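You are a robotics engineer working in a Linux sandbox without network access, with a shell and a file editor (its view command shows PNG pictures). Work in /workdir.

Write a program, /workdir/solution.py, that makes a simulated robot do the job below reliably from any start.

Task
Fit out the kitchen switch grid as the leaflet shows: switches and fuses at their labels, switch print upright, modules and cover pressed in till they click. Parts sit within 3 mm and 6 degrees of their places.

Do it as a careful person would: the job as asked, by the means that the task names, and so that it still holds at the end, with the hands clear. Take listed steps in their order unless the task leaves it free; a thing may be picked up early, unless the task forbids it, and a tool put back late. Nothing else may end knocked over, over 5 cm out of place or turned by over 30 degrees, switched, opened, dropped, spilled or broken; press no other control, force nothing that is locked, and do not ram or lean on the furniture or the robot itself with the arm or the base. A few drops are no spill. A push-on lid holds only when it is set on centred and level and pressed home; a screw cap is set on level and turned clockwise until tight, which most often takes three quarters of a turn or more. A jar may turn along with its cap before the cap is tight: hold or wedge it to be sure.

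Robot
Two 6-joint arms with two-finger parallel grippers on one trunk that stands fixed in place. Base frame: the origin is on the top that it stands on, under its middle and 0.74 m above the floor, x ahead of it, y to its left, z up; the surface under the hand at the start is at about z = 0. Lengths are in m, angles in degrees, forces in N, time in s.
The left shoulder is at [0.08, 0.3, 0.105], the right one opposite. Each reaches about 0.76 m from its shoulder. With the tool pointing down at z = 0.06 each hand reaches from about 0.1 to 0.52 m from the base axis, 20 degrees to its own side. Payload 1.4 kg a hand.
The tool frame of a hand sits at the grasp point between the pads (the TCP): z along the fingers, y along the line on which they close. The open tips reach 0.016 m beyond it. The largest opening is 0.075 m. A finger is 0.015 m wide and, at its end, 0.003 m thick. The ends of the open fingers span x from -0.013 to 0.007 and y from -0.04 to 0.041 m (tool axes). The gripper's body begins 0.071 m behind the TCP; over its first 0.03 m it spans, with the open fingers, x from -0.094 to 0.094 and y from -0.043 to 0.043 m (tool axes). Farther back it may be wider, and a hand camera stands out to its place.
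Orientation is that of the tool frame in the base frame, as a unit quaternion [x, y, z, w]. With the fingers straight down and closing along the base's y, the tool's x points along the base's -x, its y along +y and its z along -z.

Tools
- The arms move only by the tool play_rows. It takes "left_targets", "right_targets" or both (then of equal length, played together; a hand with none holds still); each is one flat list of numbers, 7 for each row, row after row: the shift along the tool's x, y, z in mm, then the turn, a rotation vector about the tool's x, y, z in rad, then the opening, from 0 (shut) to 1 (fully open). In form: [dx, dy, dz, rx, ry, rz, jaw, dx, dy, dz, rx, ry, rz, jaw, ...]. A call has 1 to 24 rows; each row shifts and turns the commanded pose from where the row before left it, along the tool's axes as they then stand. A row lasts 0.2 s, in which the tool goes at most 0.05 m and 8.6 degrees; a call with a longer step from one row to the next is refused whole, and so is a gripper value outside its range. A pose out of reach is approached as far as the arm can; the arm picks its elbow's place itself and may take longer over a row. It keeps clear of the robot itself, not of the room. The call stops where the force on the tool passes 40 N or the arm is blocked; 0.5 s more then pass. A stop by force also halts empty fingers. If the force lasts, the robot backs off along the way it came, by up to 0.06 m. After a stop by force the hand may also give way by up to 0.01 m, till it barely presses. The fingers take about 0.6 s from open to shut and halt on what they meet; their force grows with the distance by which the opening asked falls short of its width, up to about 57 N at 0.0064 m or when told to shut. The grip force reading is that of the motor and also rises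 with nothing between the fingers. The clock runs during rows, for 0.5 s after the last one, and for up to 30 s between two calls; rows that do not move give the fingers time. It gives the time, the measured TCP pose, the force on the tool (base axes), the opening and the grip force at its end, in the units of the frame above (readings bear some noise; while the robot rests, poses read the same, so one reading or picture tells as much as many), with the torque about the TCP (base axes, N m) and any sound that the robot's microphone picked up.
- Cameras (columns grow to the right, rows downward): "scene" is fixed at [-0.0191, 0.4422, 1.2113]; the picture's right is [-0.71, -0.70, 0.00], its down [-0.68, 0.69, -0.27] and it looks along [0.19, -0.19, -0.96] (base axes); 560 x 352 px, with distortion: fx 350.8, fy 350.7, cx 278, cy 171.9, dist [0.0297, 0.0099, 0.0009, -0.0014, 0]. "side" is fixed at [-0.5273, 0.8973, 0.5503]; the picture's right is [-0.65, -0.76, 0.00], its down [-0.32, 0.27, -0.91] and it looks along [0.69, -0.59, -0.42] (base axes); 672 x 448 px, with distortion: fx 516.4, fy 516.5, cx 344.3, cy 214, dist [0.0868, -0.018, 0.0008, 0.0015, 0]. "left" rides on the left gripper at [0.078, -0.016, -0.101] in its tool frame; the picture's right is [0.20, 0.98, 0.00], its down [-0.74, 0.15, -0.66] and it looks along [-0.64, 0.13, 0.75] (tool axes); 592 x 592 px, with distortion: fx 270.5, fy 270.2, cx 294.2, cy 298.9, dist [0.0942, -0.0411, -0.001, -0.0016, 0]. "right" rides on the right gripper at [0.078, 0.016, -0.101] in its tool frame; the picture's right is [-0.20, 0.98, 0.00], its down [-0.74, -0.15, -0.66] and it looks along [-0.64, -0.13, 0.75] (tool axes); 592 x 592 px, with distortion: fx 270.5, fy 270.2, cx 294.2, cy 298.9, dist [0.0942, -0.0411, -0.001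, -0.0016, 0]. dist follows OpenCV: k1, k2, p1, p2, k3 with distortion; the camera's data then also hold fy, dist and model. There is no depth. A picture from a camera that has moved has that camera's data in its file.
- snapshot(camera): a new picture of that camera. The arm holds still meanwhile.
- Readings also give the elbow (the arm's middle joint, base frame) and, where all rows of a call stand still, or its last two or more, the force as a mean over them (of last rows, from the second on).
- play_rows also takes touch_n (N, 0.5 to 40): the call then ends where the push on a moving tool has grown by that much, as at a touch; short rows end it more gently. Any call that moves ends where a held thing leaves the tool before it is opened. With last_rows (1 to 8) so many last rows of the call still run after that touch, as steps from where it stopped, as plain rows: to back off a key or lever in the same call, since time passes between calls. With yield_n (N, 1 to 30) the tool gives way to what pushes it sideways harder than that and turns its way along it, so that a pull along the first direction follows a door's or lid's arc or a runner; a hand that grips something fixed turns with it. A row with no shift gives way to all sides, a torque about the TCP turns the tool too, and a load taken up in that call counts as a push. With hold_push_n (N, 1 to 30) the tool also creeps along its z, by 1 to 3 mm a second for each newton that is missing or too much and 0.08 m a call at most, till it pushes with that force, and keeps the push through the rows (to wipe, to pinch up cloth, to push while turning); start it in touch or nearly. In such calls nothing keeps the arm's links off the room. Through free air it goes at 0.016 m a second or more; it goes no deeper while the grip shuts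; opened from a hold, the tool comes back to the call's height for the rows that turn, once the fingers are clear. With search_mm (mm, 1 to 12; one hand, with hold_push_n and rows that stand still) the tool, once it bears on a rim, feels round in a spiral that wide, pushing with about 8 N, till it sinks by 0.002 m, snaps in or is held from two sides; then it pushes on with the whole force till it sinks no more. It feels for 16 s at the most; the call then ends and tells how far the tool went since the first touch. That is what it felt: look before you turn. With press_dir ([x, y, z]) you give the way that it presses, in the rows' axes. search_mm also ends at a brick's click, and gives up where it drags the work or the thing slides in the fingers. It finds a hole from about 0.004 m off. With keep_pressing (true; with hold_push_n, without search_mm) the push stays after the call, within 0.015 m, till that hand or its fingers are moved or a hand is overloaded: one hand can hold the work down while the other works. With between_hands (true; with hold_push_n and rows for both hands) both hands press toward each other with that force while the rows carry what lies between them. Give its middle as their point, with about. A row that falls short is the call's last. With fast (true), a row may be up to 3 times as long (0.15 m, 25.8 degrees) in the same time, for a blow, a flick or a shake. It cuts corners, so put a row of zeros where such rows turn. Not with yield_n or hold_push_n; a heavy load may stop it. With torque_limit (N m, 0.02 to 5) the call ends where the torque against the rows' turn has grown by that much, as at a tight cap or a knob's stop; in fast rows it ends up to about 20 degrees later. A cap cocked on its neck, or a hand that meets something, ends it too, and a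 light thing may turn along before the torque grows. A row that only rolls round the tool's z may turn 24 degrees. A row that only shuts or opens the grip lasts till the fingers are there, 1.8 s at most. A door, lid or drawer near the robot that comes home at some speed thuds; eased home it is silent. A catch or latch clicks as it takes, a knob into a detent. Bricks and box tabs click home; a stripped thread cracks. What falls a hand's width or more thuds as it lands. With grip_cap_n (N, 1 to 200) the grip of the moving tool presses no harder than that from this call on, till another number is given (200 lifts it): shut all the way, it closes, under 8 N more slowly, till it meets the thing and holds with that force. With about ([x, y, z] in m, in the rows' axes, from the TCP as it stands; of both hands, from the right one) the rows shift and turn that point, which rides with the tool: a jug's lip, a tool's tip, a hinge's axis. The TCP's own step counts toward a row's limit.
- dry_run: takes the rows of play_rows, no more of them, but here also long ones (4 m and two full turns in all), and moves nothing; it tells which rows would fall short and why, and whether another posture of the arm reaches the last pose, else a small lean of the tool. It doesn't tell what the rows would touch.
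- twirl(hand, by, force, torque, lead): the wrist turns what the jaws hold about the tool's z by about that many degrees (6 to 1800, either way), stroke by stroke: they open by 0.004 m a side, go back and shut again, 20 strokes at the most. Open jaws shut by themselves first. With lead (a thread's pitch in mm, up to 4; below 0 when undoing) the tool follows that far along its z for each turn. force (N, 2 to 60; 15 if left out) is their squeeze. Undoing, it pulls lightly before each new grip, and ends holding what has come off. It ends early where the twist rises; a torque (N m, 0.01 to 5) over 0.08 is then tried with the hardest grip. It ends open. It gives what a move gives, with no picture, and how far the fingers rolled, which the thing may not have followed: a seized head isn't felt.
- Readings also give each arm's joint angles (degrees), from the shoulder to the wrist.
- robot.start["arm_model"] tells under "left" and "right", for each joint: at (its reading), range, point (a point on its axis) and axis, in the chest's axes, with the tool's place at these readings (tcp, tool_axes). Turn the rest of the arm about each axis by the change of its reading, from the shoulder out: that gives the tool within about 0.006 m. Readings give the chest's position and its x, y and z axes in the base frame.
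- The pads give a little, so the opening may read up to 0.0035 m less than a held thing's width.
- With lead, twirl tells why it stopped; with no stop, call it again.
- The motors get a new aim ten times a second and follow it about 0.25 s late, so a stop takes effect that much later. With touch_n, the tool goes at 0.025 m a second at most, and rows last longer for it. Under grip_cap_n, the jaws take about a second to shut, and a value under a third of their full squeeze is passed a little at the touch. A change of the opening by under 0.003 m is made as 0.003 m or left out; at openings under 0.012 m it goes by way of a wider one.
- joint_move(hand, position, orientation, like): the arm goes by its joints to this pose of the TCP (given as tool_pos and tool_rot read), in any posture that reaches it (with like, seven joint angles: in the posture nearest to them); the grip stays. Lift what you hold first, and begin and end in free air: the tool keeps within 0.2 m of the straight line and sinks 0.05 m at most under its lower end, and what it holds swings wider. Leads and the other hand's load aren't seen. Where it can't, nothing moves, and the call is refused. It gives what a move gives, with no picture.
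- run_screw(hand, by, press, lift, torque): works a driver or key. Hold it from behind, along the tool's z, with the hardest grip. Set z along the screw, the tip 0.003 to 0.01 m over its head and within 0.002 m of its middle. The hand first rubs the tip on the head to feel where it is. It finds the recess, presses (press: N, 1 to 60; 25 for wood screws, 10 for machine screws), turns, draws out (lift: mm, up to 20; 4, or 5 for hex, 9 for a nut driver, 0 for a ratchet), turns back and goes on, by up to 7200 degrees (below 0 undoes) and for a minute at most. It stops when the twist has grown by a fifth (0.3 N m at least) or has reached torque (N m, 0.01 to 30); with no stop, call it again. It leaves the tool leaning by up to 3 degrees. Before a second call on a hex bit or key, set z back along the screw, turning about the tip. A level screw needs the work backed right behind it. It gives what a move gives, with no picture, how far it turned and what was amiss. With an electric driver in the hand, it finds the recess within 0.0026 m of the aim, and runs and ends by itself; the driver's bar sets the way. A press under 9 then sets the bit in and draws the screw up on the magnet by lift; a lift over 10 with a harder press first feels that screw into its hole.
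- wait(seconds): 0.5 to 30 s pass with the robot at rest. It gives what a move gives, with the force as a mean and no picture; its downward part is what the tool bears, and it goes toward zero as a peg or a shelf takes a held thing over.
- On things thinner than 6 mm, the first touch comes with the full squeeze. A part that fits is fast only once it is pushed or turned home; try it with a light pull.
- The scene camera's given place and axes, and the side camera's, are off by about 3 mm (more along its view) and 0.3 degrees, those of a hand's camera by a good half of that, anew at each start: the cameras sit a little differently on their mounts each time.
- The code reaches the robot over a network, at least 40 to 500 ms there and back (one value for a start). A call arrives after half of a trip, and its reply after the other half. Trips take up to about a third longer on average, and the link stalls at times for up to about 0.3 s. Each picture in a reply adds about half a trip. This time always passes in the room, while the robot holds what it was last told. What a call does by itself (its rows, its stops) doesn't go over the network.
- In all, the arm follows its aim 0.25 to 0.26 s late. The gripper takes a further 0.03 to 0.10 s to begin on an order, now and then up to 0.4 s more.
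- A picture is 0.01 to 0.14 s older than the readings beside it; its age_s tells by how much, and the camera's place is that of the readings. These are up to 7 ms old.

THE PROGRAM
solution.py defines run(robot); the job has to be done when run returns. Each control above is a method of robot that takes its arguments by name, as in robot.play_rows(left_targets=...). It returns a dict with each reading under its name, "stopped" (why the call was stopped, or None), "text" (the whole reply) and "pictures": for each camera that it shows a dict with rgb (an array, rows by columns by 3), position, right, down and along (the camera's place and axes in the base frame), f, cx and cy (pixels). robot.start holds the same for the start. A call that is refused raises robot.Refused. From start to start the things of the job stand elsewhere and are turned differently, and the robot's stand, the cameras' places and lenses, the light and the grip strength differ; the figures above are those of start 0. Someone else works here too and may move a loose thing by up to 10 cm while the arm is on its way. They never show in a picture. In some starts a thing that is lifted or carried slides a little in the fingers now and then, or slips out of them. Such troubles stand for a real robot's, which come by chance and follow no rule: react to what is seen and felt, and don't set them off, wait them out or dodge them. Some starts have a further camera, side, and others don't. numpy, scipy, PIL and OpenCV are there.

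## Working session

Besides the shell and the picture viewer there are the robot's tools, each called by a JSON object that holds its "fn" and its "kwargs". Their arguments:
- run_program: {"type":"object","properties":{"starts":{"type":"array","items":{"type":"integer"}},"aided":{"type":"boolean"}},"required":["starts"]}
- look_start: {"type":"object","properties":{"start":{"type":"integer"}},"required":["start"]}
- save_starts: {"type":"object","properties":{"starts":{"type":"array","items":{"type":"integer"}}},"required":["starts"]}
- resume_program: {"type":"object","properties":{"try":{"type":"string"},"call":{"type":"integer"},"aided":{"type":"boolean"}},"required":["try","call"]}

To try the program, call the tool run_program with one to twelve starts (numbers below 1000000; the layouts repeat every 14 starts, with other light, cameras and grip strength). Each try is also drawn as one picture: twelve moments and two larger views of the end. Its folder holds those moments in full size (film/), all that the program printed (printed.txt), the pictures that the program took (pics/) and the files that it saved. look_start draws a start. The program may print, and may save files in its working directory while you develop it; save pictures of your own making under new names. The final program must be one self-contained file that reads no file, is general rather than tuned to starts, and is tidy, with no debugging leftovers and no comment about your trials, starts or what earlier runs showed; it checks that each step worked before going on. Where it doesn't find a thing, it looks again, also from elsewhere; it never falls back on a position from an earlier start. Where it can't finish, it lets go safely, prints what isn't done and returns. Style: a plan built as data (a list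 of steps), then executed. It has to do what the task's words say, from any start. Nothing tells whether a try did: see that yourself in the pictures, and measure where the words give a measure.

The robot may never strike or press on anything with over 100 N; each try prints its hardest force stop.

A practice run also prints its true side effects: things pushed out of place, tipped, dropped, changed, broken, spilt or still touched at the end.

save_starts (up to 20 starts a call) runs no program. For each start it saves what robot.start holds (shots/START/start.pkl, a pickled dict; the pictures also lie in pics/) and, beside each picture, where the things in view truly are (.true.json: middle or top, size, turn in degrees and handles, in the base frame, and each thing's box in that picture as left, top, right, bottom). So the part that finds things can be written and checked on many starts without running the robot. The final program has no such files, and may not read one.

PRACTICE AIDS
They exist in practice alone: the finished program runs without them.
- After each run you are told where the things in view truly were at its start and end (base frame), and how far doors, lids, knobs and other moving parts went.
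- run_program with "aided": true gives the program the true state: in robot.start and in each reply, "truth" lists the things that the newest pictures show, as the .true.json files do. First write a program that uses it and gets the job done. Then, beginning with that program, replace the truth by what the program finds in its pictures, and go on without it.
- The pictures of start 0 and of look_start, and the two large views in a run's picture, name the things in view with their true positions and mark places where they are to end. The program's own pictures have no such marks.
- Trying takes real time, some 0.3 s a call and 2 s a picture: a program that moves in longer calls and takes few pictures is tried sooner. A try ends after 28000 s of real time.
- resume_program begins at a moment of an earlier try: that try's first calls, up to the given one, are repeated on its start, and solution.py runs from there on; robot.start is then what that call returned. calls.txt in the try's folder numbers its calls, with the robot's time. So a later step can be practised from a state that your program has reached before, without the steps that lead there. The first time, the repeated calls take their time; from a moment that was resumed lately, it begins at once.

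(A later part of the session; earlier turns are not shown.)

```bash
cd /workdir && cat parts/10* parts/20* parts/30*
```

```text
"""Fits out the kitchen switch grid as its leaflet shows.

Parts are found by colour and measured by fitting edge models to the hand cameras' pictures. The same
fits calibrate the arms. Lengths are in m, except the drawings of the things, which are in mm.
"""
import itertools
from collections import Counter, namedtuple
from contextlib import suppress
from functools import cached_property

import cv2
import numpy as np
from scipy.spatial import ConvexHull
from scipy.spatial.transform import Rotation

MM = 1e-3
DEG = np.pi / 180


class Trouble(Exception):
    """A step did not go as intended."""


# ---------------------------------------------------------------- geometry

def skew(v):
    return np.array([[0, -v[2], v[1]], [v[2], 0, -v[0]], [-v[1], v[0], 0.0]])


def rot(v):
    return cv2.Rodrigues(np.asarray(v, float))[0]


def rotvec(R):
    return Rotation.from_matrix(R).as_rotvec()


def pose(R=None, p=(0, 0, 0)):
    T = np.eye(4)
    T[:3, 3] = p
    if R is not None:
        T[:3, :3] = R
    return T


def shift(x=0, y=0, z=0):
    return pose(p=(x, y, z))


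def turn(x=0, y=0, z=0):
    return pose(rot((x, y, z)))


def inv(T):
    return pose(T[:3, :3].T, -T[:3, :3].T @ T[:3, 3])


def move(T, points):
    return np.asarray(points, float) @ T[:3, :3].T + T[:3, 3]


def twist(x):
    return pose(rot(x[3:]), x[:3])


def untwist(T):
    return np.r_[T[:3, 3], rotvec(T[:3, :3])]


def adjoint(T):
    R = T[:3, :3]
    return np.block([[R, skew(T[:3, 3]) @ R], [np.zeros((3, 3)), R]])


def spread(*sigma):
    """Covariance of a pose from three deviations in mm and three in degrees."""
    return np.diag(np.r_[np.array(sigma[:3]) * MM, np.array(sigma[3:]) * DEG] ** 2)


def carried(cov, T):
    """A pose covariance as seen from the frame in which its own frame stands at T."""
    return adjoint(T) @ cov @ adjoint(T).T


def level(cov, W):
    """A pose covariance along the base's axes, in the frame of a thing at W."""
    return carried(cov, pose(W[:3, :3].T))


def swing(a, b):
    """The least turn that takes one direction to another."""
    axis = np.cross(a, b)
    return turn(*axis / (np.linalg.norm(axis) + 1e-12) * np.arctan2(np.linalg.norm(axis), np.dot(a, b)))


def about(point, R):
    return shift(*point) @ R @ inv(shift(*point))


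def distance_across(a, b):
    return np.linalg.norm(np.subtract(a, b)[:2])


def yaw_of(T):
    return np.arctan2(T[1, 0], T[0, 0])


def apart(A, B):
    """Distance and angle between two poses."""
    x = untwist(inv(A) @ B)
    return np.linalg.norm(x[:3]), np.linalg.norm(x[3:])


# ---------------------------------------------------------------- drawings of the things (mm)

def ring(a, b, z, x=0, y=0):
    return [(x - a, y - b, z), (x + a, y - b, z), (x + a, y + b, z), (x - a, y + b, z)]


def lattice(xs, ys, z=0):
    return np.stack(np.meshgrid(xs, ys, z), -1).reshape(-1, 3)


class Shape:
    """Convex solids, which hide what lies behind them, and short pieces of the edges that show."""

    def __init__(self):
        self.corners, self.solids = [], []
        self.points, self.steps, self.weights = np.zeros((0, 3)), np.zeros((0, 3)), np.zeros(0)

    def line(self, a, b, weight=1.0, piece=3.0):
        a, b = np.array(a, float), np.array(b, float)
        n = max(1, round(np.linalg.norm(b - a) / piece))
        self.points = np.vstack([self.points, (a + np.outer((np.arange(n) + 0.5) / n, b - a)) * MM])
        self.steps = np.vstack([self.steps, np.tile((b - a) * MM / n, (n, 1))])
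        self.weights = np.r_[self.weights, [weight] * n]

    def loop(self, points, weight=1.0):
        for a, b in zip(points, points[1:] + points[:1]):
            self.line(a, b, weight)

    def solid(self, points):
        points = np.array(points, float) * MM
        self.corners.append(points)
        self.solids.append(np.unique(ConvexHull(points).equations.round(7), axis=0))

    def block(self, low, top, weights=(1, 1, 1)):
        """A solid between two rings; weights are those of its lower, upright and upper edges."""
        self.solid(low + top)
        if weights[0]:
            self.loop(low, weights[0])
        for a, b in zip(low, top) if weights[1] else ():
            self.line(a, b, weights[1])
        if weights[2]:
            self.loop(top, weights[2])

    def plus(self, other, T, weight=1.0):
        both = Shape()
        both.corners = self.corners + [move(T, c) for c in other.corners]
        both.solids = self.solids + other.placed(T)
        both.points = np.vstack([self.points, move(T, other.points)])
        both.steps = np.vstack([self.steps, other.steps @ T[:3, :3].T])
        both.weights = np.r_[self.weights, other.weights * weight]
        return both

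    def placed(self, T):
        return [planes @ inv(T) for planes in self.solids]


PITCH, ROW = 26, 34                  # the grid's slots
GRID_TOP = 44                        # over the bench
BODY, FLANGE, HEAD = 20, 22.5, 34    # heights on a module
STEM, CAP = 20, 29.2                 # heights on a fuse carrier
RAILS, TRAY = 16, 17                 # on which frame and cover lie, and in which the carriers stand


def draw_fingers(opening):
    s = Shape()
    for side in (1, -1):
        def at(*points):
            return [(x, side * (y + opening / 2 / MM), z) for x, y, z in points]
        tip = at((5.9, 0, 16), (5.9, 3, 16), (-6.4, 3, 15.3), (-6.4, 0, 15.3))
        knee = at((6.2, 1, -11.3), (6.2, 7.7, -11.3), (-28.6, 7.7, -11.3), (-28.6, 1, -11.3))
        root = at((6.8, 2.6, -58), (6.8, 26.5, -58), (-67.5, 26.5, -58), (-67.5, 2.6, -58))
        back, belly = at((6.5, 18.5, -38), (-52.5, 2.1, -40))
        s.solid(tip + knee)
        s.solid(knee + root)
        s.line(tip[0], tip[1], 3, piece=1.5)
        for a, b in ((tip[0], tip[3]), (tip[1], knee[1]), (knee[1], back), (tip[3], belly)):
            s.line(a, b, piece=1.5)
    s.solid(ring(40, 90, -56, -25) + ring(40, 90, -150, -25))
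    return s


def draw_grid():
    """Origin in the middle of the top; x runs along the rows as the labels read, y towards the switches."""
    s = Shape()
    half_x, half_y, slot_x, slot_y, lead, deep = 100, 70, 10.93, 19.4, 1.12, 1.66
    for a, b in zip(ring(half_x, half_y, 0), ring(half_x, half_y, -30)):
        s.line(a, b, 0.5)
    s.loop(ring(half_x, half_y, 0))
    s.loop(ring(half_x, half_y, -30), 0.2)
    s.solid(ring(half_x, half_y, -3) + ring(half_x, half_y, -30))
    columns = (np.arange(6) - 2.5) * PITCH
    xs = [-half_x] + [x + d for x in columns for d in (-slot_x, slot_x)] + [half_x]
    ys = [-half_y] + [y + d for y in (-ROW, ROW) for d in (-slot_y, slot_y)] + [half_y]
    walls = [(x0, x1, -half_y, half_y) for x0, x1 in zip(xs[::2], xs[1::2])]
    walls += [(-half_x, half_x, y0, y1) for y0, y1 in zip(ys[::2], ys[1::2])]
    for x0, x1, y0, y1 in walls:
        a, b, x, y = (x1 - x0) / 2, (y1 - y0) / 2, (x0 + x1) / 2, (y0 + y1) / 2
        s.solid(ring(a - lead, b - lead, 0, x, y) + ring(a, b, -deep, x, y) + ring(a, b, -30, x, y))
    for x in columns:
        for y in (-ROW, ROW):
            s.loop(ring(slot_x, slot_y, -deep, x, y), 0.7)
            s.loop(ring(slot_x + lead, slot_y + lead, 0, x, y), 0.3)
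        s.loop(ring(12.06, 5.05, 0.25, x, 5.45))
    s.line((-78, -10.5, 0.25), (78, -10.5, 0.25))
    for side in (-1, 1):
        s.line((78 * side, -10.5, 0.25), (78 * side, 0, 0.25))
        for y in (-ROW, ROW):
            s.loop([(89 * side + 4 * np.cos(a), y + 4 * np.sin(a), 0) for a in np.arange(8) * np.pi / 4])
    return s


def draw_module():
    s = Shape()
    s.block(ring(10.4, 19.1, 0), ring(10.4, 19.1, BODY), (1, 1, 0))
    s.block(ring(12.45, 23, BODY), ring(12.45, 23, FLANGE))
    return s


def draw_switch():
    """The rocker's raised, printed half lies towards y."""
    s = draw_module()
    s.block(ring(11.7, 17.2, FLANGE), ring(11.7, 17.2, HEAD - 1.3), (0.2, 1, 0.6))
    s.block(ring(11.7, 17.2, HEAD - 1.3), ring(10.4, 15.9, HEAD), (0, 0, 0.6))
    s.block(ring(9.4, 14.2, HEAD), ring(9.4, 14.2, 35.5)[:2] + ring(9.4, 14.2, 38.8)[2:], (0.2, 1, 1))
    return s


def draw_holder():
    s = draw_module()
    s.block(ring(11.7, 17.2, FLANGE), ring(11.7, 17.2, HEAD), (0.2, 1, 1))
    s.solids.pop()
    s.solid(ring(11.7, 17.2, FLANGE) + ring(11.7, 17.2, HEAD - 2))
    for side in (-1, 1):
        s.solid(ring(2.65, 17.2, HEAD, 9.05 * side) + ring(3.15, 17.2, HEAD - 1.4, 8.55 * side))
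        s.solid(ring(11.7, 1.05, HEAD, 0, 16.15 * side) + ring(11.7, 1.7, HEAD - 1.4, 0, 15.5 * side))
    s.loop(ring(5.4, 13.8, HEAD - 1.4))
    s.loop(ring(6.4, 15.1, HEAD), 0.5)
    return s


def draw_carrier():
    s = Shape()
    s.block(ring(4.85, 13.58, 0), ring(4.85, 13.58, STEM), (1, 1, 0))
    s.block(ring(7.62, 15.3, STEM), ring(7.62, 15.3, CAP))
    for x in (-4.85, 4.85):
        s.loop([(x, -12.5, 3.5), (x, 12.5, 3.5), (x, 12.5, 9.9), (x, -12.5, 9.9)])
        for y in (-7.12, 7.12):
            s.line((x, y, 3.5), (x, y, 9.9))
    return s


# Each letter's advance and strokes, in hundredths of the type size.
LETTERS = {
    "1": (56, [(9, 52), (30, 65), (30, 5)], [(8, 5), (51, 5)]),
    "3": (56, [(10, 53), (17, 63), (28, 65), (40, 61), (42, 50), (35, 39), (23, 36), (37, 33), (45, 22), (41, 9), (28, 4),
               (15, 7), (9, 19)]),
    "5": (56, [(47, 64), (16, 64), (13, 35), (22, 41), (33, 41), (44, 33), (46, 20), (40, 8), (27, 4), (16, 7), (10, 17)]),
    "A": (72, [(9, 2), (36, 66), (63, 2)], [(18, 23), (54, 23)]),
    " ": (24,),
}


def draw_rating(text):
    """The strokes of the print on a fuse carrier's cap, along its y."""
    starts = np.cumsum([0] + [LETTERS[letter][0] for letter in text])
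    size = min(0.133, 22.6 / starts[-1]) * MM
    return [np.array([(35 - y, x + start - starts[-1] / 2, 0) for x, y in stroke]) * size
            for letter, start in zip(text, starts) for stroke in LETTERS[letter][1:]]


def draw_plate(half_x, half_y, thick):
    s = Shape()
    window_x, window_y = 77.8, 17.8
    for a, b, y in ((half_x, half_y, 0), (window_x, window_y, ROW), (window_x, window_y, -ROW)):
        s.loop(ring(a, b, thick, 0, y))
        s.loop(ring(a, b, 0, 0, y), 0.7)
    bars = [(half_x, ROW - window_y, 0, 0)]
    for side in (-1, 1):
        bars.append((half_x, (half_y - ROW - window_y) / 2, 0, side * (half_y + ROW + window_y) / 2))
        bars.append(((half_x - window_x) / 2, half_y, side * (half_x + window_x) / 2, 0))
    for a, b, x, y in bars:
        s.solid(ring(a, b, 0, x, y) + ring(a, b, thick, x, y))
    return s


# ---------------------------------------------------------------- seeing

# Ranges of log brightness, red over green and green over blue, each relative to the bench's wood.
COLOURS = {
    "wood": ((-1.3, 0.5), (-0.06, 0.08), (-0.08, 0.14)),
    "red": ((-1.8, 0.4), (0.42, 2.0), (-0.35, 0.25)),
    "brown": ((-1.7, 0.1), (0.12, 0.38), (-0.15, 0.35)),
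    "yellow": ((-1.4, 0.5), (-0.15, 0.25), (0.45, 2.5)),
    "green": ((-1.8, 0.3), (-1.3, -0.33), (-0.15, 0.6)),
    "blue": ((-1.8, 0.3), (-0.9, -0.18), (-1.3, -0.44)),
    "black": ((-3.0, -0.7), (-0.24, -0.03), (-0.38, -0.1)),
    "grey": ((-1.1, 0.05), (-0.24, -0.06), (-0.36, -0.14)),
    "white": ((-0.45, 1.2), (-0.24, -0.06), (-0.36, -0.13)),
    "light": ((-0.9, 1.2), (-0.24, -0.05), (-0.38, -0.12)),
    "plain": ((-3.0, 1.2), (-0.24, -0.05), (-0.38, -0.12)),
}
COLOUR_FADE = np.array([0.15, 0.04, 0.04], np.float32)

Fit = namedtuple("Fit", "T info score")


def sample(image, uv):
    flat = uv.reshape(-1, 2).astype(np.float32)
    padded = np.vstack([flat, np.zeros((-len(flat) % 1024, 2), np.float32)]).reshape(-1, 1024, 2)
    out = cv2.remap(image, padded, None, cv2.INTER_LINEAR, borderMode=cv2.BORDER_REPLICATE)
    return out.reshape((-1,) + image.shape[2:])[:len(flat)].reshape(uv.shape[:-1] + image.shape[2:])


def hidden(points, eye, solids, grow):
    """Which points have one of the solids, grown by so much, between them and the eye."""
    out = np.zeros(len(points), bool)
    for planes in solids:
        a = planes[:, :3] @ points.T + (planes[:, 3:] - grow)
        b = planes[:, :3] @ eye[:, None] + (planes[:, 3:] - grow)
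        cut = a / np.where(a == b, 1, a - b)
        enter = np.where((a > 0) & (b <= 0), cut, 0).max(0)
        leave = np.where((a <= 0) & (b > 0), cut, 1).min(0)
        out |= (enter < leave) & ~((a > 0) & (b > 0)).any(0)
    return out


def edge_field(image, blur):
    """Per pixel, how clearly an edge runs there, as the cosine and sine of twice its normal's angle."""
    soft = cv2.GaussianBlur(image, (0, 0), blur)
    gain = blur / 8 / (4 + 0.05 * soft.mean(2, keepdims=True))
    gx, gy = cv2.Sobel(soft, -1, 1, 0) * gain, cv2.Sobel(soft, -1, 0, 1) * gain
    xx, xy, yy = (gx * gx).sum(2), (gx * gy).sum(2), (gy * gy).sum(2)
    return np.stack([xx - yy, 2 * xy], -1) / (xx + yy + 0.5)[..., None]


def edge_code(along):
    """What edge_field reads on an edge that runs this way."""
    x, y = along[..., 0], along[..., 1]
    return np.stack([y * y - x * x, -2 * x * y], -1) / (x * x + y * y + 1e-12)[..., None]


def camera_pose(picture):
    axes = np.array([picture["right"], picture["down"], picture["along"]]).T
    return pose(Rotation.from_matrix(axes).as_matrix(), picture["position"])


class View:
    """A picture, the camera's pose T and the solids (in the camera's frame) that stand in its way."""

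    def __init__(self, picture, T=None, blockers=()):
        self.rgb = np.asarray(picture["rgb"])
        self.focal = np.array([picture["f"], picture.get("fy", picture["f"])])
        self.centre = np.array([picture["cx"], picture["cy"]])
        self.dist = picture.get("dist", (0,) * 5)
        self.T = camera_pose(picture) if T is None else T
        self.blockers = list(blockers)
        self.fields = {}

    @cached_property
    def image(self):
        return cv2.GaussianBlur(self.rgb.astype(np.float32), (0, 0), 0.6)

    @cached_property
    def wood(self):
        points = move(inv(self.T), lattice(np.linspace(0.03, 0.5, 40), np.linspace(-0.8, 0.8, 120)))
        points = points[self.sees(points)]
        points = points[np.argsort(np.linalg.norm(points, axis=1))[:1500]]
        tones = self.tones(sample(self.image, self.pixels(points)), 0) if len(points) else np.zeros((0, 3))
        tones = tones[(tones[:, 2] > 0.2) & (tones[:, 2] < 0.6) & (tones[:, 1] < 0.36)]
        if len(tones) < 10:
            return np.array([4.8, 0.19, 0.33], np.float32)
        return np.r_[np.percentile(tones[:, 0], 65), np.median(tones[:, 1:], 0)].astype(np.float32)

    def tones(self, rgb, reference=None):
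        log = np.log(rgb + 8)
        tones = np.stack([log.mean(-1), log[..., 0] - log[..., 1], log[..., 1] - log[..., 2]], -1)
        return tones - (self.wood if reference is None else reference)

    def likeness(self, rgb, colour):
        low, high = np.array(COLOURS[colour], np.float32).T
        tones = self.tones(rgb)
        if high[2] < 0:
            high = high - np.clip(tones[..., :1], 0, 0.3) * np.float32((0, 0, 0.35))    # glare bleaches the wood
        return np.exp(-0.5 * (((tones - np.clip(tones, low, high)) / COLOUR_FADE) ** 2).sum(-1))

    def field(self, colour, blur):
        """The blurred likeness to a colour or, for None, the edge field."""
        if (colour, blur) not in self.fields:
            self.fields[colour, blur] = (edge_field(self.image, blur) if colour is None else
                                         cv2.GaussianBlur(self.likeness(self.image, colour), (0, 0), blur))
        return self.fields[colour, blur]

    def pixels(self, points):
        x, y = (np.clip(points[..., k] / np.maximum(points[..., 2], 1e-3), -1.4, 1.4) for k in (0, 1))
        k1, k2, p1, p2, k3 = self.dist
        r2 = x * x + y * y
        g = 1 + r2 * (k1 + r2 * (k2 + r2 * k3))
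        return np.stack([x * g + 2 * p1 * x * y + p2 * (r2 + 2 * x * x),
                         y * g + p1 * (r2 + 2 * y * y) + 2 * p2 * x * y], -1) * self.focal + self.centre

    def sees(self, points):
        uv = self.pixels(points)
        seen = (points[:, 2] > 0.02) & (uv > 3).all(1) & (uv < np.array(self.rgb.shape[1::-1]) - 4).all(1)
        seen[seen] = ~hidden(points[seen], np.zeros(3), self.blockers, 0.3 * MM)
        return seen

    def shown(self, shape, T):
        """The numbers of the edge pieces that show when the shape stands at T in the camera's frame."""
        index = np.flatnonzero(self.sees(move(T, shape.points)) & (shape.weights > 0))
        return index[~hidden(shape.points[index], inv(T)[:3, 3], shape.solids, -0.15 * MM)]

    def tones_at(self, points):
        return self.tones(sample(self.image, self.pixels(points)))

    def outline(self, shape, T, grow=0):
        """The pixels that the shape covers at T, with so many more or fewer all round."""
        inside = np.zeros(self.rgb.shape[:2], np.uint8)
        for corners in shape.corners:
            hull = cv2.convexHull((self.pixels(move(T, corners)) * 8).round().astype(np.int32))
            cv2.fillConvexPoly(inside, hull, 1, shift=3)
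        return (cv2.dilate if grow > 0 else cv2.erode)(inside, np.ones((2 * abs(grow) + 1,) * 2))

    def stands_out(self, shape, T, colour):
        """How much more of the colour shows within the shape's outline than round it."""
        like = self.field(colour, 0.5)
        rim = self.outline(shape, T, 4) - self.outline(shape, T, 1)
        return cv2.mean(like, self.outline(shape, T, -1))[0] - cv2.mean(like, rim)[0]

    def drift(self, earlier, mask, reach=20):
        """By how many pixels the edges under a mask have moved since an earlier view."""
        pattern = (earlier.field(None, 1) * mask[..., None])[reach:-reach, reach:-reach]
        score = cv2.resize(cv2.matchTemplate(self.field(None, 1), pattern, cv2.TM_CCORR), None, fx=5, fy=5,
                           interpolation=cv2.INTER_CUBIC)
        return np.linalg.norm(np.array(cv2.minMaxLoc(score)[3]) - len(score) // 2) / 5

    def edges_near(self, uv, along, reach):
        """Normals of the given edge pieces, and offsets and strengths of the picture's edges along them."""
        normal = along[:, ::-1] * (-1, 1) / (np.linalg.norm(along, axis=1, keepdims=True) + 1e-9)
        offsets = np.arange(-reach - 1, reach + 1.01, 0.5)
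        spots = (uv[:, None, None] + offsets[:, None, None] * normal[:, None, None]
                 + np.linspace(-0.4, 0.4, 5)[:, None] * along[:, None, None])
        profile = sample(self.image, spots).mean(2)
        slope = np.linalg.norm(profile[:, 2:] - profile[:, :-2], axis=2) / np.sqrt(3)
        before, here, after = slope[:, :-2], slope[:, 1:-1], slope[:, 2:]
        strength = np.maximum(here - 0.8, 0) / (1.5 + 0.03 * profile[:, 2:-2].mean(2))
        strength *= (here > before) & (here >= after)
        offsets = offsets[2:-2] + 0.25 * (before - after) / np.minimum(before - 2 * here + after, -1e-6)
        best = np.argsort(-strength, axis=1)[:, :4]
        strength = np.take_along_axis(strength, best, 1)
        return normal, np.where(strength > 0, np.take_along_axis(offsets, best, 1), 0), strength / (1 + strength)

    def refine(self, shape, T, prior, cov, stages=((4, 1.5), (2.5, 0.8), (2, 0.5))):
        """Fits the shape's edges to the picture from T on, given a prior pose and its covariance."""
        stiffness = np.linalg.inv(cov)
        for reach, sigma in stages:
            index = self.shown(shape, T)
            if len(index) < 12:
                return Fit(prior, np.zeros((6, 6)), 0.0)
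            points, steps = shape.points[index], shape.steps[index]
            uv = self.pixels(move(T, points))
            along = self.pixels(move(T, points + steps / 2)) - self.pixels(move(T, points - steps / 2))
            normal, offsets, strength = self.edges_near(uv, along, reach)
            weights = shape.weights[index] * np.minimum(1, np.linalg.norm(along, axis=1) / 5)
            J = np.stack([((self.pixels(move(T @ twist(d), points)) - uv) * normal).sum(1) / 1e-5
                          for d in np.eye(6) * 1e-5], 1)
            x, gone = np.zeros(6), untwist(inv(prior) @ T)
            for _ in range(6):
                share = strength * np.exp(-0.5 * ((offsets - (J @ x)[:, None]) / sigma) ** 2)
                share *= (weights / (4 * sigma ** 2) / (share.sum(1) + 0.15))[:, None]
                info = J.T @ (J * share.sum(1)[:, None])
                x = np.linalg.solve(info + stiffness, J.T @ (share * offsets).sum(1) - stiffness @ gone)
            T = T @ twist(x)
        matched = (strength * np.exp(-0.5 * ((offsets - (J @ x)[:, None]) / 0.7) ** 2)).max(1)
        return Fit(T, info, matched @ weights / weights.sum())

    def search(self, shape, T, cov, paint=(), blurs=(3, 2, 1.5, 1, 1), tries=400):
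        """Random search, coarse to fine, for the pose near T at which edges and paint match best."""
        index = self.shown(shape, T)
        if len(index) < 12:
            return T
        index = index[np.linspace(0, len(index) - 1, min(200, len(index))).astype(int)]
        points, steps, weights = shape.points[index], shape.steps[index], shape.weights[index]
        paint = [(colour, spots[self.sees(move(T, spots))]) for colour, spots in paint]
        random, mean = np.random.default_rng(0), np.zeros(6)
        for k, blur in enumerate(blurs):
            x = random.multivariate_normal(mean, cov, tries * (1 if k else 3), method="eigh")
            x[0] = mean
            R = (T[:3, :3] @ Rotation.from_rotvec(x[:, 3:]).as_matrix()).transpose(0, 2, 1)
            origin = move(T, x[:, :3])[:, None]
            uv = self.pixels(points @ R + origin)
            code = edge_code(self.pixels((points + steps) @ R + origin) - uv)
            score = (sample(self.field(None, blur), uv) * code).sum(-1) @ weights / weights.sum()
            for colour, spots in paint:
                if len(spots):
                    score += sample(self.field(colour, blur), self.pixels(spots @ R + origin)).mean(1) / 3
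            order = np.argsort(-score)
            mean, cov = x[order[:10]].mean(0), 0.25 * cov + 0.8 * np.cov(x[order[:tries // 20]].T)
        return T @ twist(mean)

    def track(self, shape, T, cov, paint=(), **search):
        """The better of two fits: one from T itself and one from where a search leads."""
        starts = (T, self.search(shape, T, cov, paint, **search))
        return max((self.refine(shape, start, T, cov) for start in starts), key=lambda fit: fit.score)

    def plan(self, middle, half, step):
        """The picture laid flat on the level plane through a point (rows along y), and where it is seen."""
        xs, ys = (np.arange(-round(h / step), round(h / step) + 1) * step for h in np.broadcast_to(half, 2))
        points = move(inv(self.T), lattice(xs, ys) + middle)
        flat = sample(self.image, self.pixels(points)).reshape(len(ys), len(xs), 3)
        return flat, self.sees(points).reshape(flat.shape[:2])
```

```bash
cd /workdir && cat parts/40* parts/50*
```

```text
# ---------------------------------------------------------------- the things and how to find them

# pose: the tool's, in the thing's frame; cost: of fitting the thing so; askew: by how much the jaws must turn it.
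Grip = namedtuple("Grip", "pose width lean cost askew", defaults=(0,))
DOWN, FLIP, OVER = turn(y=np.pi), turn(z=np.pi), turn(x=np.pi)
UP = np.array([0, 0, 1])
TIP = 0.016                                          # of the fingers, beyond the TCP
NEVER = np.inf


def block_grips(end, tips, widths, offset, fit=lambda angle, lean: NEVER):
    """Grips on one end of a module or carrier. A positive lean lowers the camera; the fingers' sloping edge
    is on the other side, so the offset moves them away from there."""
    for angle, lean in itertools.product((0, 180, 90, 270), (0, 10, -10, 20, -20, 30, -30, 40, -40, 50, -50, 60, 80)):
        depth = tips + 6 * abs(np.sin(lean * DEG))
        tip = shift(offset * np.clip(1 - lean / 20, -1, 1.4) * MM, 0, -depth * MM)
        G = end @ turn(z=angle * DEG) @ DOWN @ tip @ turn(y=-lean * DEG) @ shift(z=-TIP)
        yield Grip(G, widths[angle % 180 > 0] * MM, lean, fit(angle, lean))


def loose_grips(tips):
    """Grips at a slant and off the middle, for a thing in a tight spot."""
    for angle, askew, lean, x in itertools.product((0, 90, 180, 270), (0, 20, -20, 40, -40), (0, -10, -20, -30, -40), (0, -7)):
        tip = shift(x * MM, 0, -(tips + 6 * abs(np.sin(lean * DEG))) * MM)
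        G = turn(z=(angle + askew) * DEG) @ DOWN @ tip @ turn(y=-lean * DEG) @ shift(z=-TIP)
        yield Grip(G, 42 * MM, lean, NEVER, abs(askew) + 1)


def plate_grips():
    """Grips on the bar between a plate's windows and, only for bringing it nearer, on its rim."""
    bars = [(x, 0, 0, 32.4, abs(x) / 10) for x in (0, -15, 15)]
    bars += [(0, 62 * side, 0, 21, NEVER) for side in (-1, 1)]
    bars += [(90 * side, y, 90, 24, NEVER) for side in (-1, 1) for y in (-ROW, ROW)]
    for (x, y, across, width, cost), angle, lean in itertools.product(bars, (0, 180), (0, 10, -10, 20, -20, 30, -30)):
        tip = shift(x * MM, y * MM, 3 * abs(np.sin(lean * DEG)) * MM)
        G = tip @ turn(z=(across + angle) * DEG) @ DOWN @ turn(y=-lean * DEG) @ shift(z=-TIP)
        yield Grip(G, width * MM, lean, cost + abs(lean) / 10 if lean > -30 else NEVER)


def module_fit(angle, lean):
    return abs(lean) / 10 if angle % 180 == 0 and -10 <= lean <= 30 else NEVER


def carrier_fit(angle, lean):
    return abs(lean) / 10 if angle % 180 == 0 and -20 <= lean <= 30 else NEVER


MODULE_GRIPS = [*block_grips(np.eye(4), FLANGE + 3, (34.4, 23.4), 3.5, module_fit), *loose_grips(FLANGE + 3),
                *block_grips(OVER, -14, (38.2, 20.8), 3.5)]
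CARRIER_GRIPS = [*block_grips(np.eye(4), STEM + 1.5, (31, 16), 2, carrier_fit), *block_grips(OVER, -16, (27.8, 9.8), 0)]


def rocker(xs, ys):
    points = lattice(xs, ys, 37.15)
    return (points + np.outer(points[:, 1], (0, 0, 0.116))) * MM


def plate_face(z):
    return lattice(np.linspace(-90, 90, 13), (-62, 0, 62), z) * MM


def bounds(shape):
    corners = np.vstack(shape.corners)
    return corners.min(0), corners.max(0)


def middle(shape):
    return np.mean(bounds(shape), 0)


def radius(shape):
    low, high = bounds(shape)
    return np.linalg.norm((high - low)[:2]) / 2


def lowest(shape, W):
    return move(W, np.vstack(shape.corners))[:, 2].min()


def resting(shape, R):
    """The shape turned by R, lying on the bench with its middle over the origin."""
    return shift(*-move(R, middle(shape))[:2], -lowest(shape, R)) @ R


def tumbles(side, end, over):
    """A thing's turns when it lies on a side, on an end or upside down."""
    return [turn(y=side * DEG), turn(y=-side * DEG), turn(x=end * DEG), turn(x=-end * DEG), turn(x=over * DEG)]


def stands(W):
    return W[2, 2] > 0.8


# supports: the heights at which its foot stands; face: points on its top; sure: the least score of a sure fit;
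# sway: the tilt from which it safely drops back onto its foot.
Form = namedtuple("Form", "shape supports face sure grips tumbles sway", defaults=((), (), 0))
SWITCH = Form(draw_switch(), (0,), rocker(np.linspace(-7, 7, 6), np.linspace(-11, 11, 10)), 0.25,
              MODULE_GRIPS, tumbles(84, 78, 173.4), 14)
HOLDER = Form(draw_holder(), (0,), lattice((-9, 9), np.linspace(-15, 15, 12), HEAD) * MM, 0.42,
              MODULE_GRIPS, tumbles(84, 78, 180), 14)
CARRIER = Form(draw_carrier(), (8, 0), lattice(np.linspace(-6, 6, 9), np.linspace(-13, 13, 18), CAP) * MM, 0.2,
               CARRIER_GRIPS, tumbles(81, 85, 180), 7)
FRAME = Form(draw_plate(100, 71, 4), (RAILS, 0), plate_face(4), 0.3, list(plate_grips()))
COVER = Form(draw_plate(104, 74, 5), (RAILS, 0), plate_face(5), 0.3, list(plate_grips()))
GRID = Form(draw_grid(), (GRID_TOP,), None, 0.3)
POCKET = lattice((-2, 0, 2), np.linspace(-9, 9, 7), HEAD) * MM

Thing = namedtuple("Thing", "name form colour rating", defaults=(None,))
Find = namedtuple("Find", "W score colour")
BENCH = np.array([(-0.05, -0.9), (0.53, 0.9)])


def hue(thing):
    return "plain" if thing.colour in ("black", "grey", "white") else thing.colour


def rod(a, b, thickness):
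    """A convex solid round the line from a to b."""
    ball = np.array([p for p in itertools.product((-1, 0, 1), repeat=3) if np.abs(p).sum() == 2]) * 0.85 * thickness
    return np.unique(ConvexHull(np.vstack([a + ball, b + ball])).equations.round(6), axis=0)


def spots(view, thing):
    """Places on the bench where a patch of the thing's colour and size shows, each with a score."""
    size = radius(thing.form.shape)
    step, z = size / 8, thing.form.supports[0] * MM + bounds(thing.form.shape)[1][2] * 0.75
    centre = np.r_[BENCH.mean(0), z]
    flat, seen = view.plan(centre, np.ptp(BENCH, axis=0) / 2 + size, step)
    like = view.likeness(flat, thing.colour) * seen
    core = cv2.GaussianBlur(like, (0, 0), 3.2) / (cv2.GaussianBlur(np.float32(seen), (0, 0), 3.2) + 0.15)
    surround = [np.roll(core, (round(13 * np.sin(a)), round(13 * np.cos(a))), (0, 1)) for a in np.arange(12) * np.pi / 6]
    score = core - 1.5 * np.sort(surround, 0)[:9].mean(0)
    rows, columns = np.nonzero((score == cv2.dilate(score, np.ones((9, 9)))) & (score > 0.15))
    places = centre + np.c_[columns - score.shape[1] // 2, rows - score.shape[0] // 2, 0 * rows] * step
    found = [(s, p) for s, p in zip(score[rows, columns], places) if (p[:2] > BENCH[0]).all() and (p[:2] < BENCH[1]).all()]
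    return sorted(found, key=lambda spot: -spot[0])


def prints(view, text, centre, half, step=0.7 * MM):
    """Poses on the level plane through a point at which a rating's print shows, each with a score, best first."""
    flat, seen = view.plan(centre, half, step)
    ink = cv2.morphologyEx(np.log(flat[..., 2] + 25), cv2.MORPH_TOPHAT, np.ones((5, 5))) * seen
    yaws, size, scores = np.arange(36) * 10 * DEG, 18, []
    for yaw in yaws:
        pattern = np.zeros((4 * (2 * size + 1),) * 2, np.uint8)
        strokes = [(move(turn(z=yaw), stroke)[:, :2] / step * 4 + 4 * size + 1.5).round().astype(np.int32)
                   for stroke in draw_rating(text)]
        cv2.polylines(pattern, strokes, False, 255, 7)
        pattern = cv2.GaussianBlur(cv2.resize(np.float32(pattern), None, fx=0.25, fy=0.25, interpolation=cv2.INTER_AREA), (0, 0), 0.7)
        scores.append(cv2.matchTemplate(ink, pattern, cv2.TM_CCOEFF_NORMED))
    score = np.max(scores, 0) * (cv2.blur(ink, (21, 21)) > 0.02)[size:-size, size:-size]
    rows, columns = np.nonzero((score == cv2.dilate(score, np.ones((25, 25)))) & (score > 0.3))
    found = [(score[row, column], shift(*centre + np.array([column - score.shape[1] // 2, row - score.shape[0] // 2, 0]) * step)
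              @ turn(z=yaws[np.argmax([each[row, column] for each in scores])])) for row, column in zip(rows, columns)]
    return sorted(found, key=lambda find: -find[0])


def stencil(view, shape, W, centre, step, half):
    """What a plan of the view holds if the shape stands at W: its outline against a rim round it, and its edges."""
    eye = view.T[:3, 3]

    def flatten(points):
        rays = move(W, points) - eye
        return (eye + rays * (centre[2] - eye[2]) / rays[:, 2:] - centre)[:, :2] / step + half

    inside = np.zeros((2 * half + 1,) * 2, np.uint8)
    for corners in shape.corners:
        cv2.fillConvexPoly(inside, cv2.convexHull((flatten(corners) * 8).round().astype(np.int32)), 1, shift=3)
    rim = cv2.dilate(inside, np.ones((7, 7))) - inside
    out = np.zeros(inside.shape + (3,), np.float32)
    out[..., 0] = inside / max(inside.sum(), 1) - rim / max(rim.sum(), 1)
    index = np.flatnonzero(~hidden(shape.points, move(inv(W), eye), shape.solids, -0.15 * MM))
    uv, weights = flatten(shape.points[index]), shape.weights[index]
    code = edge_code(flatten(shape.points[index] + shape.steps[index]) - uv) * (weights / weights.sum())[:, None]
    column, row = np.clip(uv.round().astype(int), 0, 2 * half).T
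    np.add.at(out[..., 1:], (row, column), code)
    return out


def match(view, thing, place, rests, keep, turns=18):
    """Rough poses of the thing near a place, best first: so many for each of the ways in which it may rest."""
    shape = thing.form.shape
    size = radius(shape)
    step, eye = size / 22, view.T[:3, 3]
    slant = min(np.linalg.norm((eye - place)[:2]) / (eye - place)[2], 3)
    half, margin = round((size + slant * np.ptp(bounds(shape), axis=0)[2]) / step) + 5, round(0.75 * size / step)
    flat, seen = view.plan(place, (half + margin) * step, step)
    evidence = np.dstack([view.likeness(flat, hue(thing)) - 0.4, edge_field(flat, 1.1)]) * seen[..., None]
    finds = []
    for rest in rests:
        tried = []
        for yaw in np.arange(turns) * np.pi / turns:
            W = shift(*place[:2]) @ turn(z=yaw - np.pi) @ rest
            pattern = stencil(view, shape, W, place, step, half)
            _, score, _, (u, v) = cv2.minMaxLoc(cv2.matchTemplate(evidence, pattern, cv2.TM_CCORR))
            colour = (evidence[v:v + 2 * half + 1, u:u + 2 * half + 1, 0] * pattern[..., 0]).sum()
            tried.append(Find(shift((u - margin) * step, (v - margin) * step) @ W, score, colour))
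        finds += sorted(tried, key=lambda find: -find.score)[:keep]
    return sorted(finds, key=lambda find: -find.score)


# ---------------------------------------------------------------- an arm

AXES = np.array([(0, 0, 1), (0, 1, 0), (0, 1, 0), (0, 1, 0), (1, 0, 0), (0, 0, 1)], float)
SQUARE = np.array([0, 0, 90, 90, 90, 0]) * DEG    # readings with upper arm upright, forearm level, tool down
STIFFNESS = np.array([80, 80, 80, 10, 10, 10.0])  # of the joints, N m a radian
FRICTION = np.array([0.25, 0.45, 0.45, 0.3, 0.3, 0.3]) * DEG
PLAY = np.array([0.15, 0, 0, 0, 0.05, 0.04]) * DEG  # of the joints that no weight holds to one side
WIDEST = 0.075
FINGERTIPS = np.array(ring(6, 40, 16)) * MM
GRIPPER_BALLS = np.array([(0, 0, -6, 23), (-36, 0, -50, 83), (86, 0, -82, 25)]) * MM    # as the robot guards itself
GRIPPER_BODY = np.vstack([lattice((-78, -43, -8), np.linspace(-88, 88, 9), -62), lattice(-86, (-35, 0, 35), (-100, -150)),
                          lattice((60, 98), (-36, 0, 36), (-85, -125))]) * MM


def chain(axes, points, angles):
    """The motions of an arm's base and links when its joints are turned by these angles."""
    frames = [np.eye(4)]
    for axis, point, angle in zip(axes, points, angles):
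        R = rot(axis * angle)
        frames.append(frames[-1] @ pose(R, point - R @ point))
    return frames


class Linkage:
    """An arm's geometry. Its angles q count from the square posture, about AXES."""

    def __init__(self, start, hand):
        model = start["arm_model"][hand]
        chest = pose(np.array(start["chest axes"]).T, start["chest position"])
        self.used = [k for k, axis in enumerate(model["axis"]) if any(axis)]
        axes = np.array(model["axis"])[self.used] @ chest[:3, :3].T
        axes /= np.linalg.norm(axes, axis=1, keepdims=True)
        points = move(chest, np.array(model["point"])[self.used])
        frames = chain(axes, points, SQUARE - np.array(model["at"])[self.used] * DEG)
        self.points = np.array([move(T, p) for T, p in zip(frames, points)])
        self.signs = np.sign([T[:3, :3] @ a @ b for T, a, b in zip(frames, axes, AXES)])
        self.home = pose(np.diag([-1, 1, -1]), move(frames[-1] @ chest, model["tcp"]))
        self.low, self.high = np.sort(self.signs * (np.array(model["range"])[self.used].T * DEG - SQUARE), axis=0)
        self.base = self.points[0] * (1, 1, 0)
        self.wrist = np.array([self.points[5, 0], self.base[1], self.points[4, 2]])

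    def angles(self, readings):
        return self.signs * (np.array(readings)[self.used] * DEG - SQUARE)

    def frames(self, q):
        return chain(AXES, self.points, q)

    def forward(self, q):
        return self.frames(q)[-1] @ self.home

    def screws(self, q):
        """The twist of the tool, about the base frame's origin, for a turn of each joint."""
        return np.array([adjoint(T) @ np.r_[skew(p) @ a, a] for T, p, a in zip(self.frames(q), self.points, AXES)]).T

    def torques(self, q, point, force):
        return np.r_[force, skew(point) @ force] @ self.screws(q)

    def weight(self, q):
        """Roughly what gravity loads each joint with."""
        frames, p = self.frames(q), self.points
        masses = ((0, p[0]), (1.2, (p[1] + p[2]) / 2), (1.0, (p[2] + p[3]) / 2), (0.45, p[4]), (0.4, p[5]),
                  (0.7, move(self.home, (0.005, 0, -0.1))))
        loads = np.array([9.81 * m * np.r_[0, 0, -1, -y, x, 0]
                          for m, (x, y, _) in ((m, move(T, at)) for T, (m, at) in zip(frames[1:], masses))])
        return (np.cumsum(loads[::-1], 0)[::-1] * self.screws(q).T).sum(1)

    def inverse(self, T):
        """The angles, elbow up, for a pose of the tool; None beyond its reach."""
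        motion = T @ inv(self.home)
        x, y, z = move(motion, self.wrist) - self.base
        yaw = np.arctan2(y, x)
        R = rot((0, 0, -yaw)) @ motion[:3, :3]
        pitch, side, roll = np.arctan2(R[0, 2], R[2, 2]), -np.arcsin(R[1, 2]), np.arctan2(R[1, 0], R[1, 1])
        shoulder, elbow, knuckle, wrist = ((p - self.base) @ (1, 0, 1j) for p in (*self.points[1:4], self.wrist))
        upper, fore = elbow - shoulder, knuckle - elbow
        span = np.hypot(x, y) + 1j * z - (wrist - knuckle) * np.exp(-1j * pitch) - shoulder
        cosine = (abs(span) ** 2 - abs(upper) ** 2 - abs(fore) ** 2) / (2 * abs(upper * fore))
        if abs(cosine) > 0.985:
            return None
        bend = np.arccos(cosine) - np.angle(upper / fore)
        lift = np.angle((upper + fore * np.exp(-1j * bend)) / span)
        return np.array([yaw, lift, bend, pitch - lift - bend, side, roll])

    def rods(self, q):
        """The arm as rods: both ends and a radius each."""
        frames = self.frames(q)
        shoulder, elbow, knuckle = (move(frames[k], self.points[k]) for k in (1, 2, 3))
        tool = frames[-1] @ self.home
        return [(self.base, shoulder, 0.045), (shoulder, elbow, 0.04), (elbow, knuckle, 0.04),
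                (knuckle, move(tool, (-0.044, 0, -0.1)), 0.05)]


class Arm:
    """Moves an arm whose soft joints trail their aim and truly stand somewhat off their readings."""

    def __init__(self, robot, hand):
        self.robot, self.hand = robot, hand
        self.links = Linkage(robot.start, hand)
        self.errors = np.zeros(24)    # six each: joints' offsets, their sag for each N m, the base's and the tool's pose
        self.lag = np.array([-FRICTION, FRICTION])
        self.jaw, self.clicks = 1.0, 0
        self.adrift, self.busy, self.calibrated = True, True, False
        self.outline = FINGERTIPS     # with the corners of what it holds, in the tool's frame
        self.parked = np.array([0.25 * np.sign(self.links.base[1]), -0.25, 0.1, -0.9, 0, 0])
        self.q = self.links.angles(robot.start[hand + "_joint angles"])
        self.read(robot.start)
        self.barred = []              # readings that the robot would not take
        self.aim, self.goal, self.slack = self.motors, self.q, np.zeros(6)
        self.camera_as_read = inv(self.links.forward(self.motors)) @ camera_pose(robot.start["pictures"][hand])
        self.camera = self.camera_as_read

    def read(self, reply):
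        """Takes the readings in; the tool's position refines the joint angles, which are rounded coarsely."""
        q = self.links.angles(reply[self.hand + "_joint angles"])
        place, screws = self.links.forward(q)[:3, 3], self.links.screws(q)
        J = screws[:3] - skew(place) @ screws[3:]
        self.take_up(q + J.T @ np.linalg.solve(J @ J.T + 0.01 * np.eye(3), reply[self.hand + "_tool_pos"] - place))
        self.opening = reply[self.hand + "_opening"]
        self.force = np.array(reply[self.hand + "_contact_force"])

    def take_up(self, motors):
        self.motors, self.q = motors, np.clip(self.q, motors - PLAY, motors + PLAY)

    def error_terms(self, q):
        """The twist of the tool, about the base frame's origin, that each of the errors makes."""
        screws = self.links.screws(q)
        return np.hstack([screws, screws * self.links.weight(q), adjoint(shift(*self.links.base)), adjoint(self.tool(q))])

    def faults(self, q):
        """What the errors add to the joints' angles, before the arm and after it."""
        offsets, sag, base, tool = self.errors.reshape(4, 6)
        foot = shift(*self.links.base)
        return offsets + sag * self.links.weight(q), foot @ twist(base) @ inv(foot), twist(tool)

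    def tool(self, q=None):
        """Where the tool truly is at these readings."""
        q = self.q if q is None else q
        angles, before, after = self.faults(q)
        return before @ self.links.forward(q + angles) @ after

    def solve(self, T):
        """The readings at which the tool truly is at T; None beyond its reach."""
        _, before, after = self.faults(self.q)
        q = self.links.inverse(inv(before) @ T @ inv(after))
        return None if q is None else q - self.faults(q - self.errors[:6])[0]

    def snap(self):
        picture = self.robot.snapshot(camera=self.hand)["pictures"][self.hand]
        q = self.links.inverse(camera_pose(picture) @ inv(self.camera_as_read))
        self.take_up(self.motors if q is None else q)
        view = View(picture, self.tool() @ self.camera, draw_fingers(self.opening).placed(inv(self.camera)))
        view.q = self.q
        return view

    def rows(self, path):
        poses = [self.links.forward(q) for q in path]
        return [np.r_[untwist(inv(a) @ b) / (MM, MM, MM, 1, 1, 1), self.jaw] for a, b in zip(poses, poses[1:])]

    def accepts(self, way, stops):
        """Whether the robot would go along a way and then to each of these readings."""
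        way = way[::-1][::len(way) // (24 - len(stops)) + 1][::-1]
        rows = self.rows([self.aim] + way + stops)
        return "fall short" not in self.robot.dry_run(**{self.hand + "_targets": np.ravel(rows).tolist()})["text"]

    def play(self, aims, **options):
        """Sends the joints' aims as rows, as finely cut as rows must be."""
        rows, last = [], self.aim
        for aim in aims:
            distance, angle = apart(self.links.forward(last), self.links.forward(aim))
            count = int(max(distance / 0.035, angle / (6.5 * DEG), np.abs(aim - last).max() / (7 * DEG))) + 1
            rows += self.rows(np.linspace(last, aim, count + 1))
            last = aim
        for first in range(0, len(rows), 24):
            reply = self.robot.play_rows(**{self.hand + "_targets": np.ravel(rows[first:first + 24]).tolist()}, **options)
            self.read(reply)
            self.clicks += any(sound in str(reply.get("heard")) for sound in ("snap", "click"))
            if reply["stopped"] or "out of reach" in reply["text"]:
                if not reply["stopped"]:
                    self.barred.append(last)
                self.aim, self.goal, self.slack, self.adrift = self.motors, self.q, np.zeros(6), True
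                raise Trouble(reply["stopped"] or "the arm fell short")
        self.aim = last

    def follow(self, path, push=None):
        """Goes through these readings, leading each joint by its friction; push adds torques to each step."""
        aims = []
        for q, torque in zip(path, np.zeros(len(path)) if push is None else push):
            self.slack = np.clip(self.slack + 3 * (q - self.goal), *self.lag)
            self.goal = q
            aims.append(np.clip(q + self.slack + torque / STIFFNESS, self.links.low, self.links.high))
        self.play(aims)

    def take_stock(self):
        """After a move in free air: learns how far each joint trailed, and goes on from where it is."""
        trailed = np.clip(self.aim - self.q, -4 * FRICTION, 4 * FRICTION)
        self.lag += 0.6 * (trailed - self.lag) * (self.lag == self.slack)
        self.lag = self.lag.mean(0) + np.outer((-0.5, 0.5), np.maximum(self.lag[1] - self.lag[0], FRICTION))
        self.goal, self.slack = self.q, trailed

    def line(self, T, step=0.012):
        """Readings along the straight way from the present goal to T."""
        start = self.tool(self.goal)
        distance, angle = apart(start, T)
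        way = untwist(inv(start) @ T)
        path = [self.solve(start @ twist(way * s)) for s in np.linspace(0, 1, int(max(distance / step, angle / 0.1)) + 2)[1:]]
        if any(q is None for q in path):
            raise Trouble("the way leads out of reach")
        return path

    def glide(self, T, step=0.012):
        path = self.line(T, step)
        self.follow(path + path[-1:])
        self.take_stock()

    def settle(self, T, point, within):
        """Creeps up to T until the given point of the tool is level with its place to within so much."""
        for _ in range(7):
            miss = move(self.tool(), point) - move(T, point)
            if np.linalg.norm(miss * (1, 1, 0.5)) < within and apart(self.tool(), T)[1] < 0.7 * DEG:
                return
            self.follow(self.line(T))
            self.take_stock()

    def set_jaws(self, opening):
        self.jaw = float(np.clip(opening / WIDEST, 0, 1))
        self.play([self.aim])

    def anchor(self):
        """Gives the robot an outright aim again, after a stop has left it unknown."""
        T = self.links.forward(self.goal)
        try:
            self.read(self.robot.joint_move(hand=self.hand, position=T[:3, 3].tolist(),
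                                            orientation=Rotation.from_matrix(T[:3, :3]).as_quat().tolist()))
        except self.robot.Refused:
            return
        self.aim, self.slack, self.adrift = self.goal, np.zeros(6), False
```

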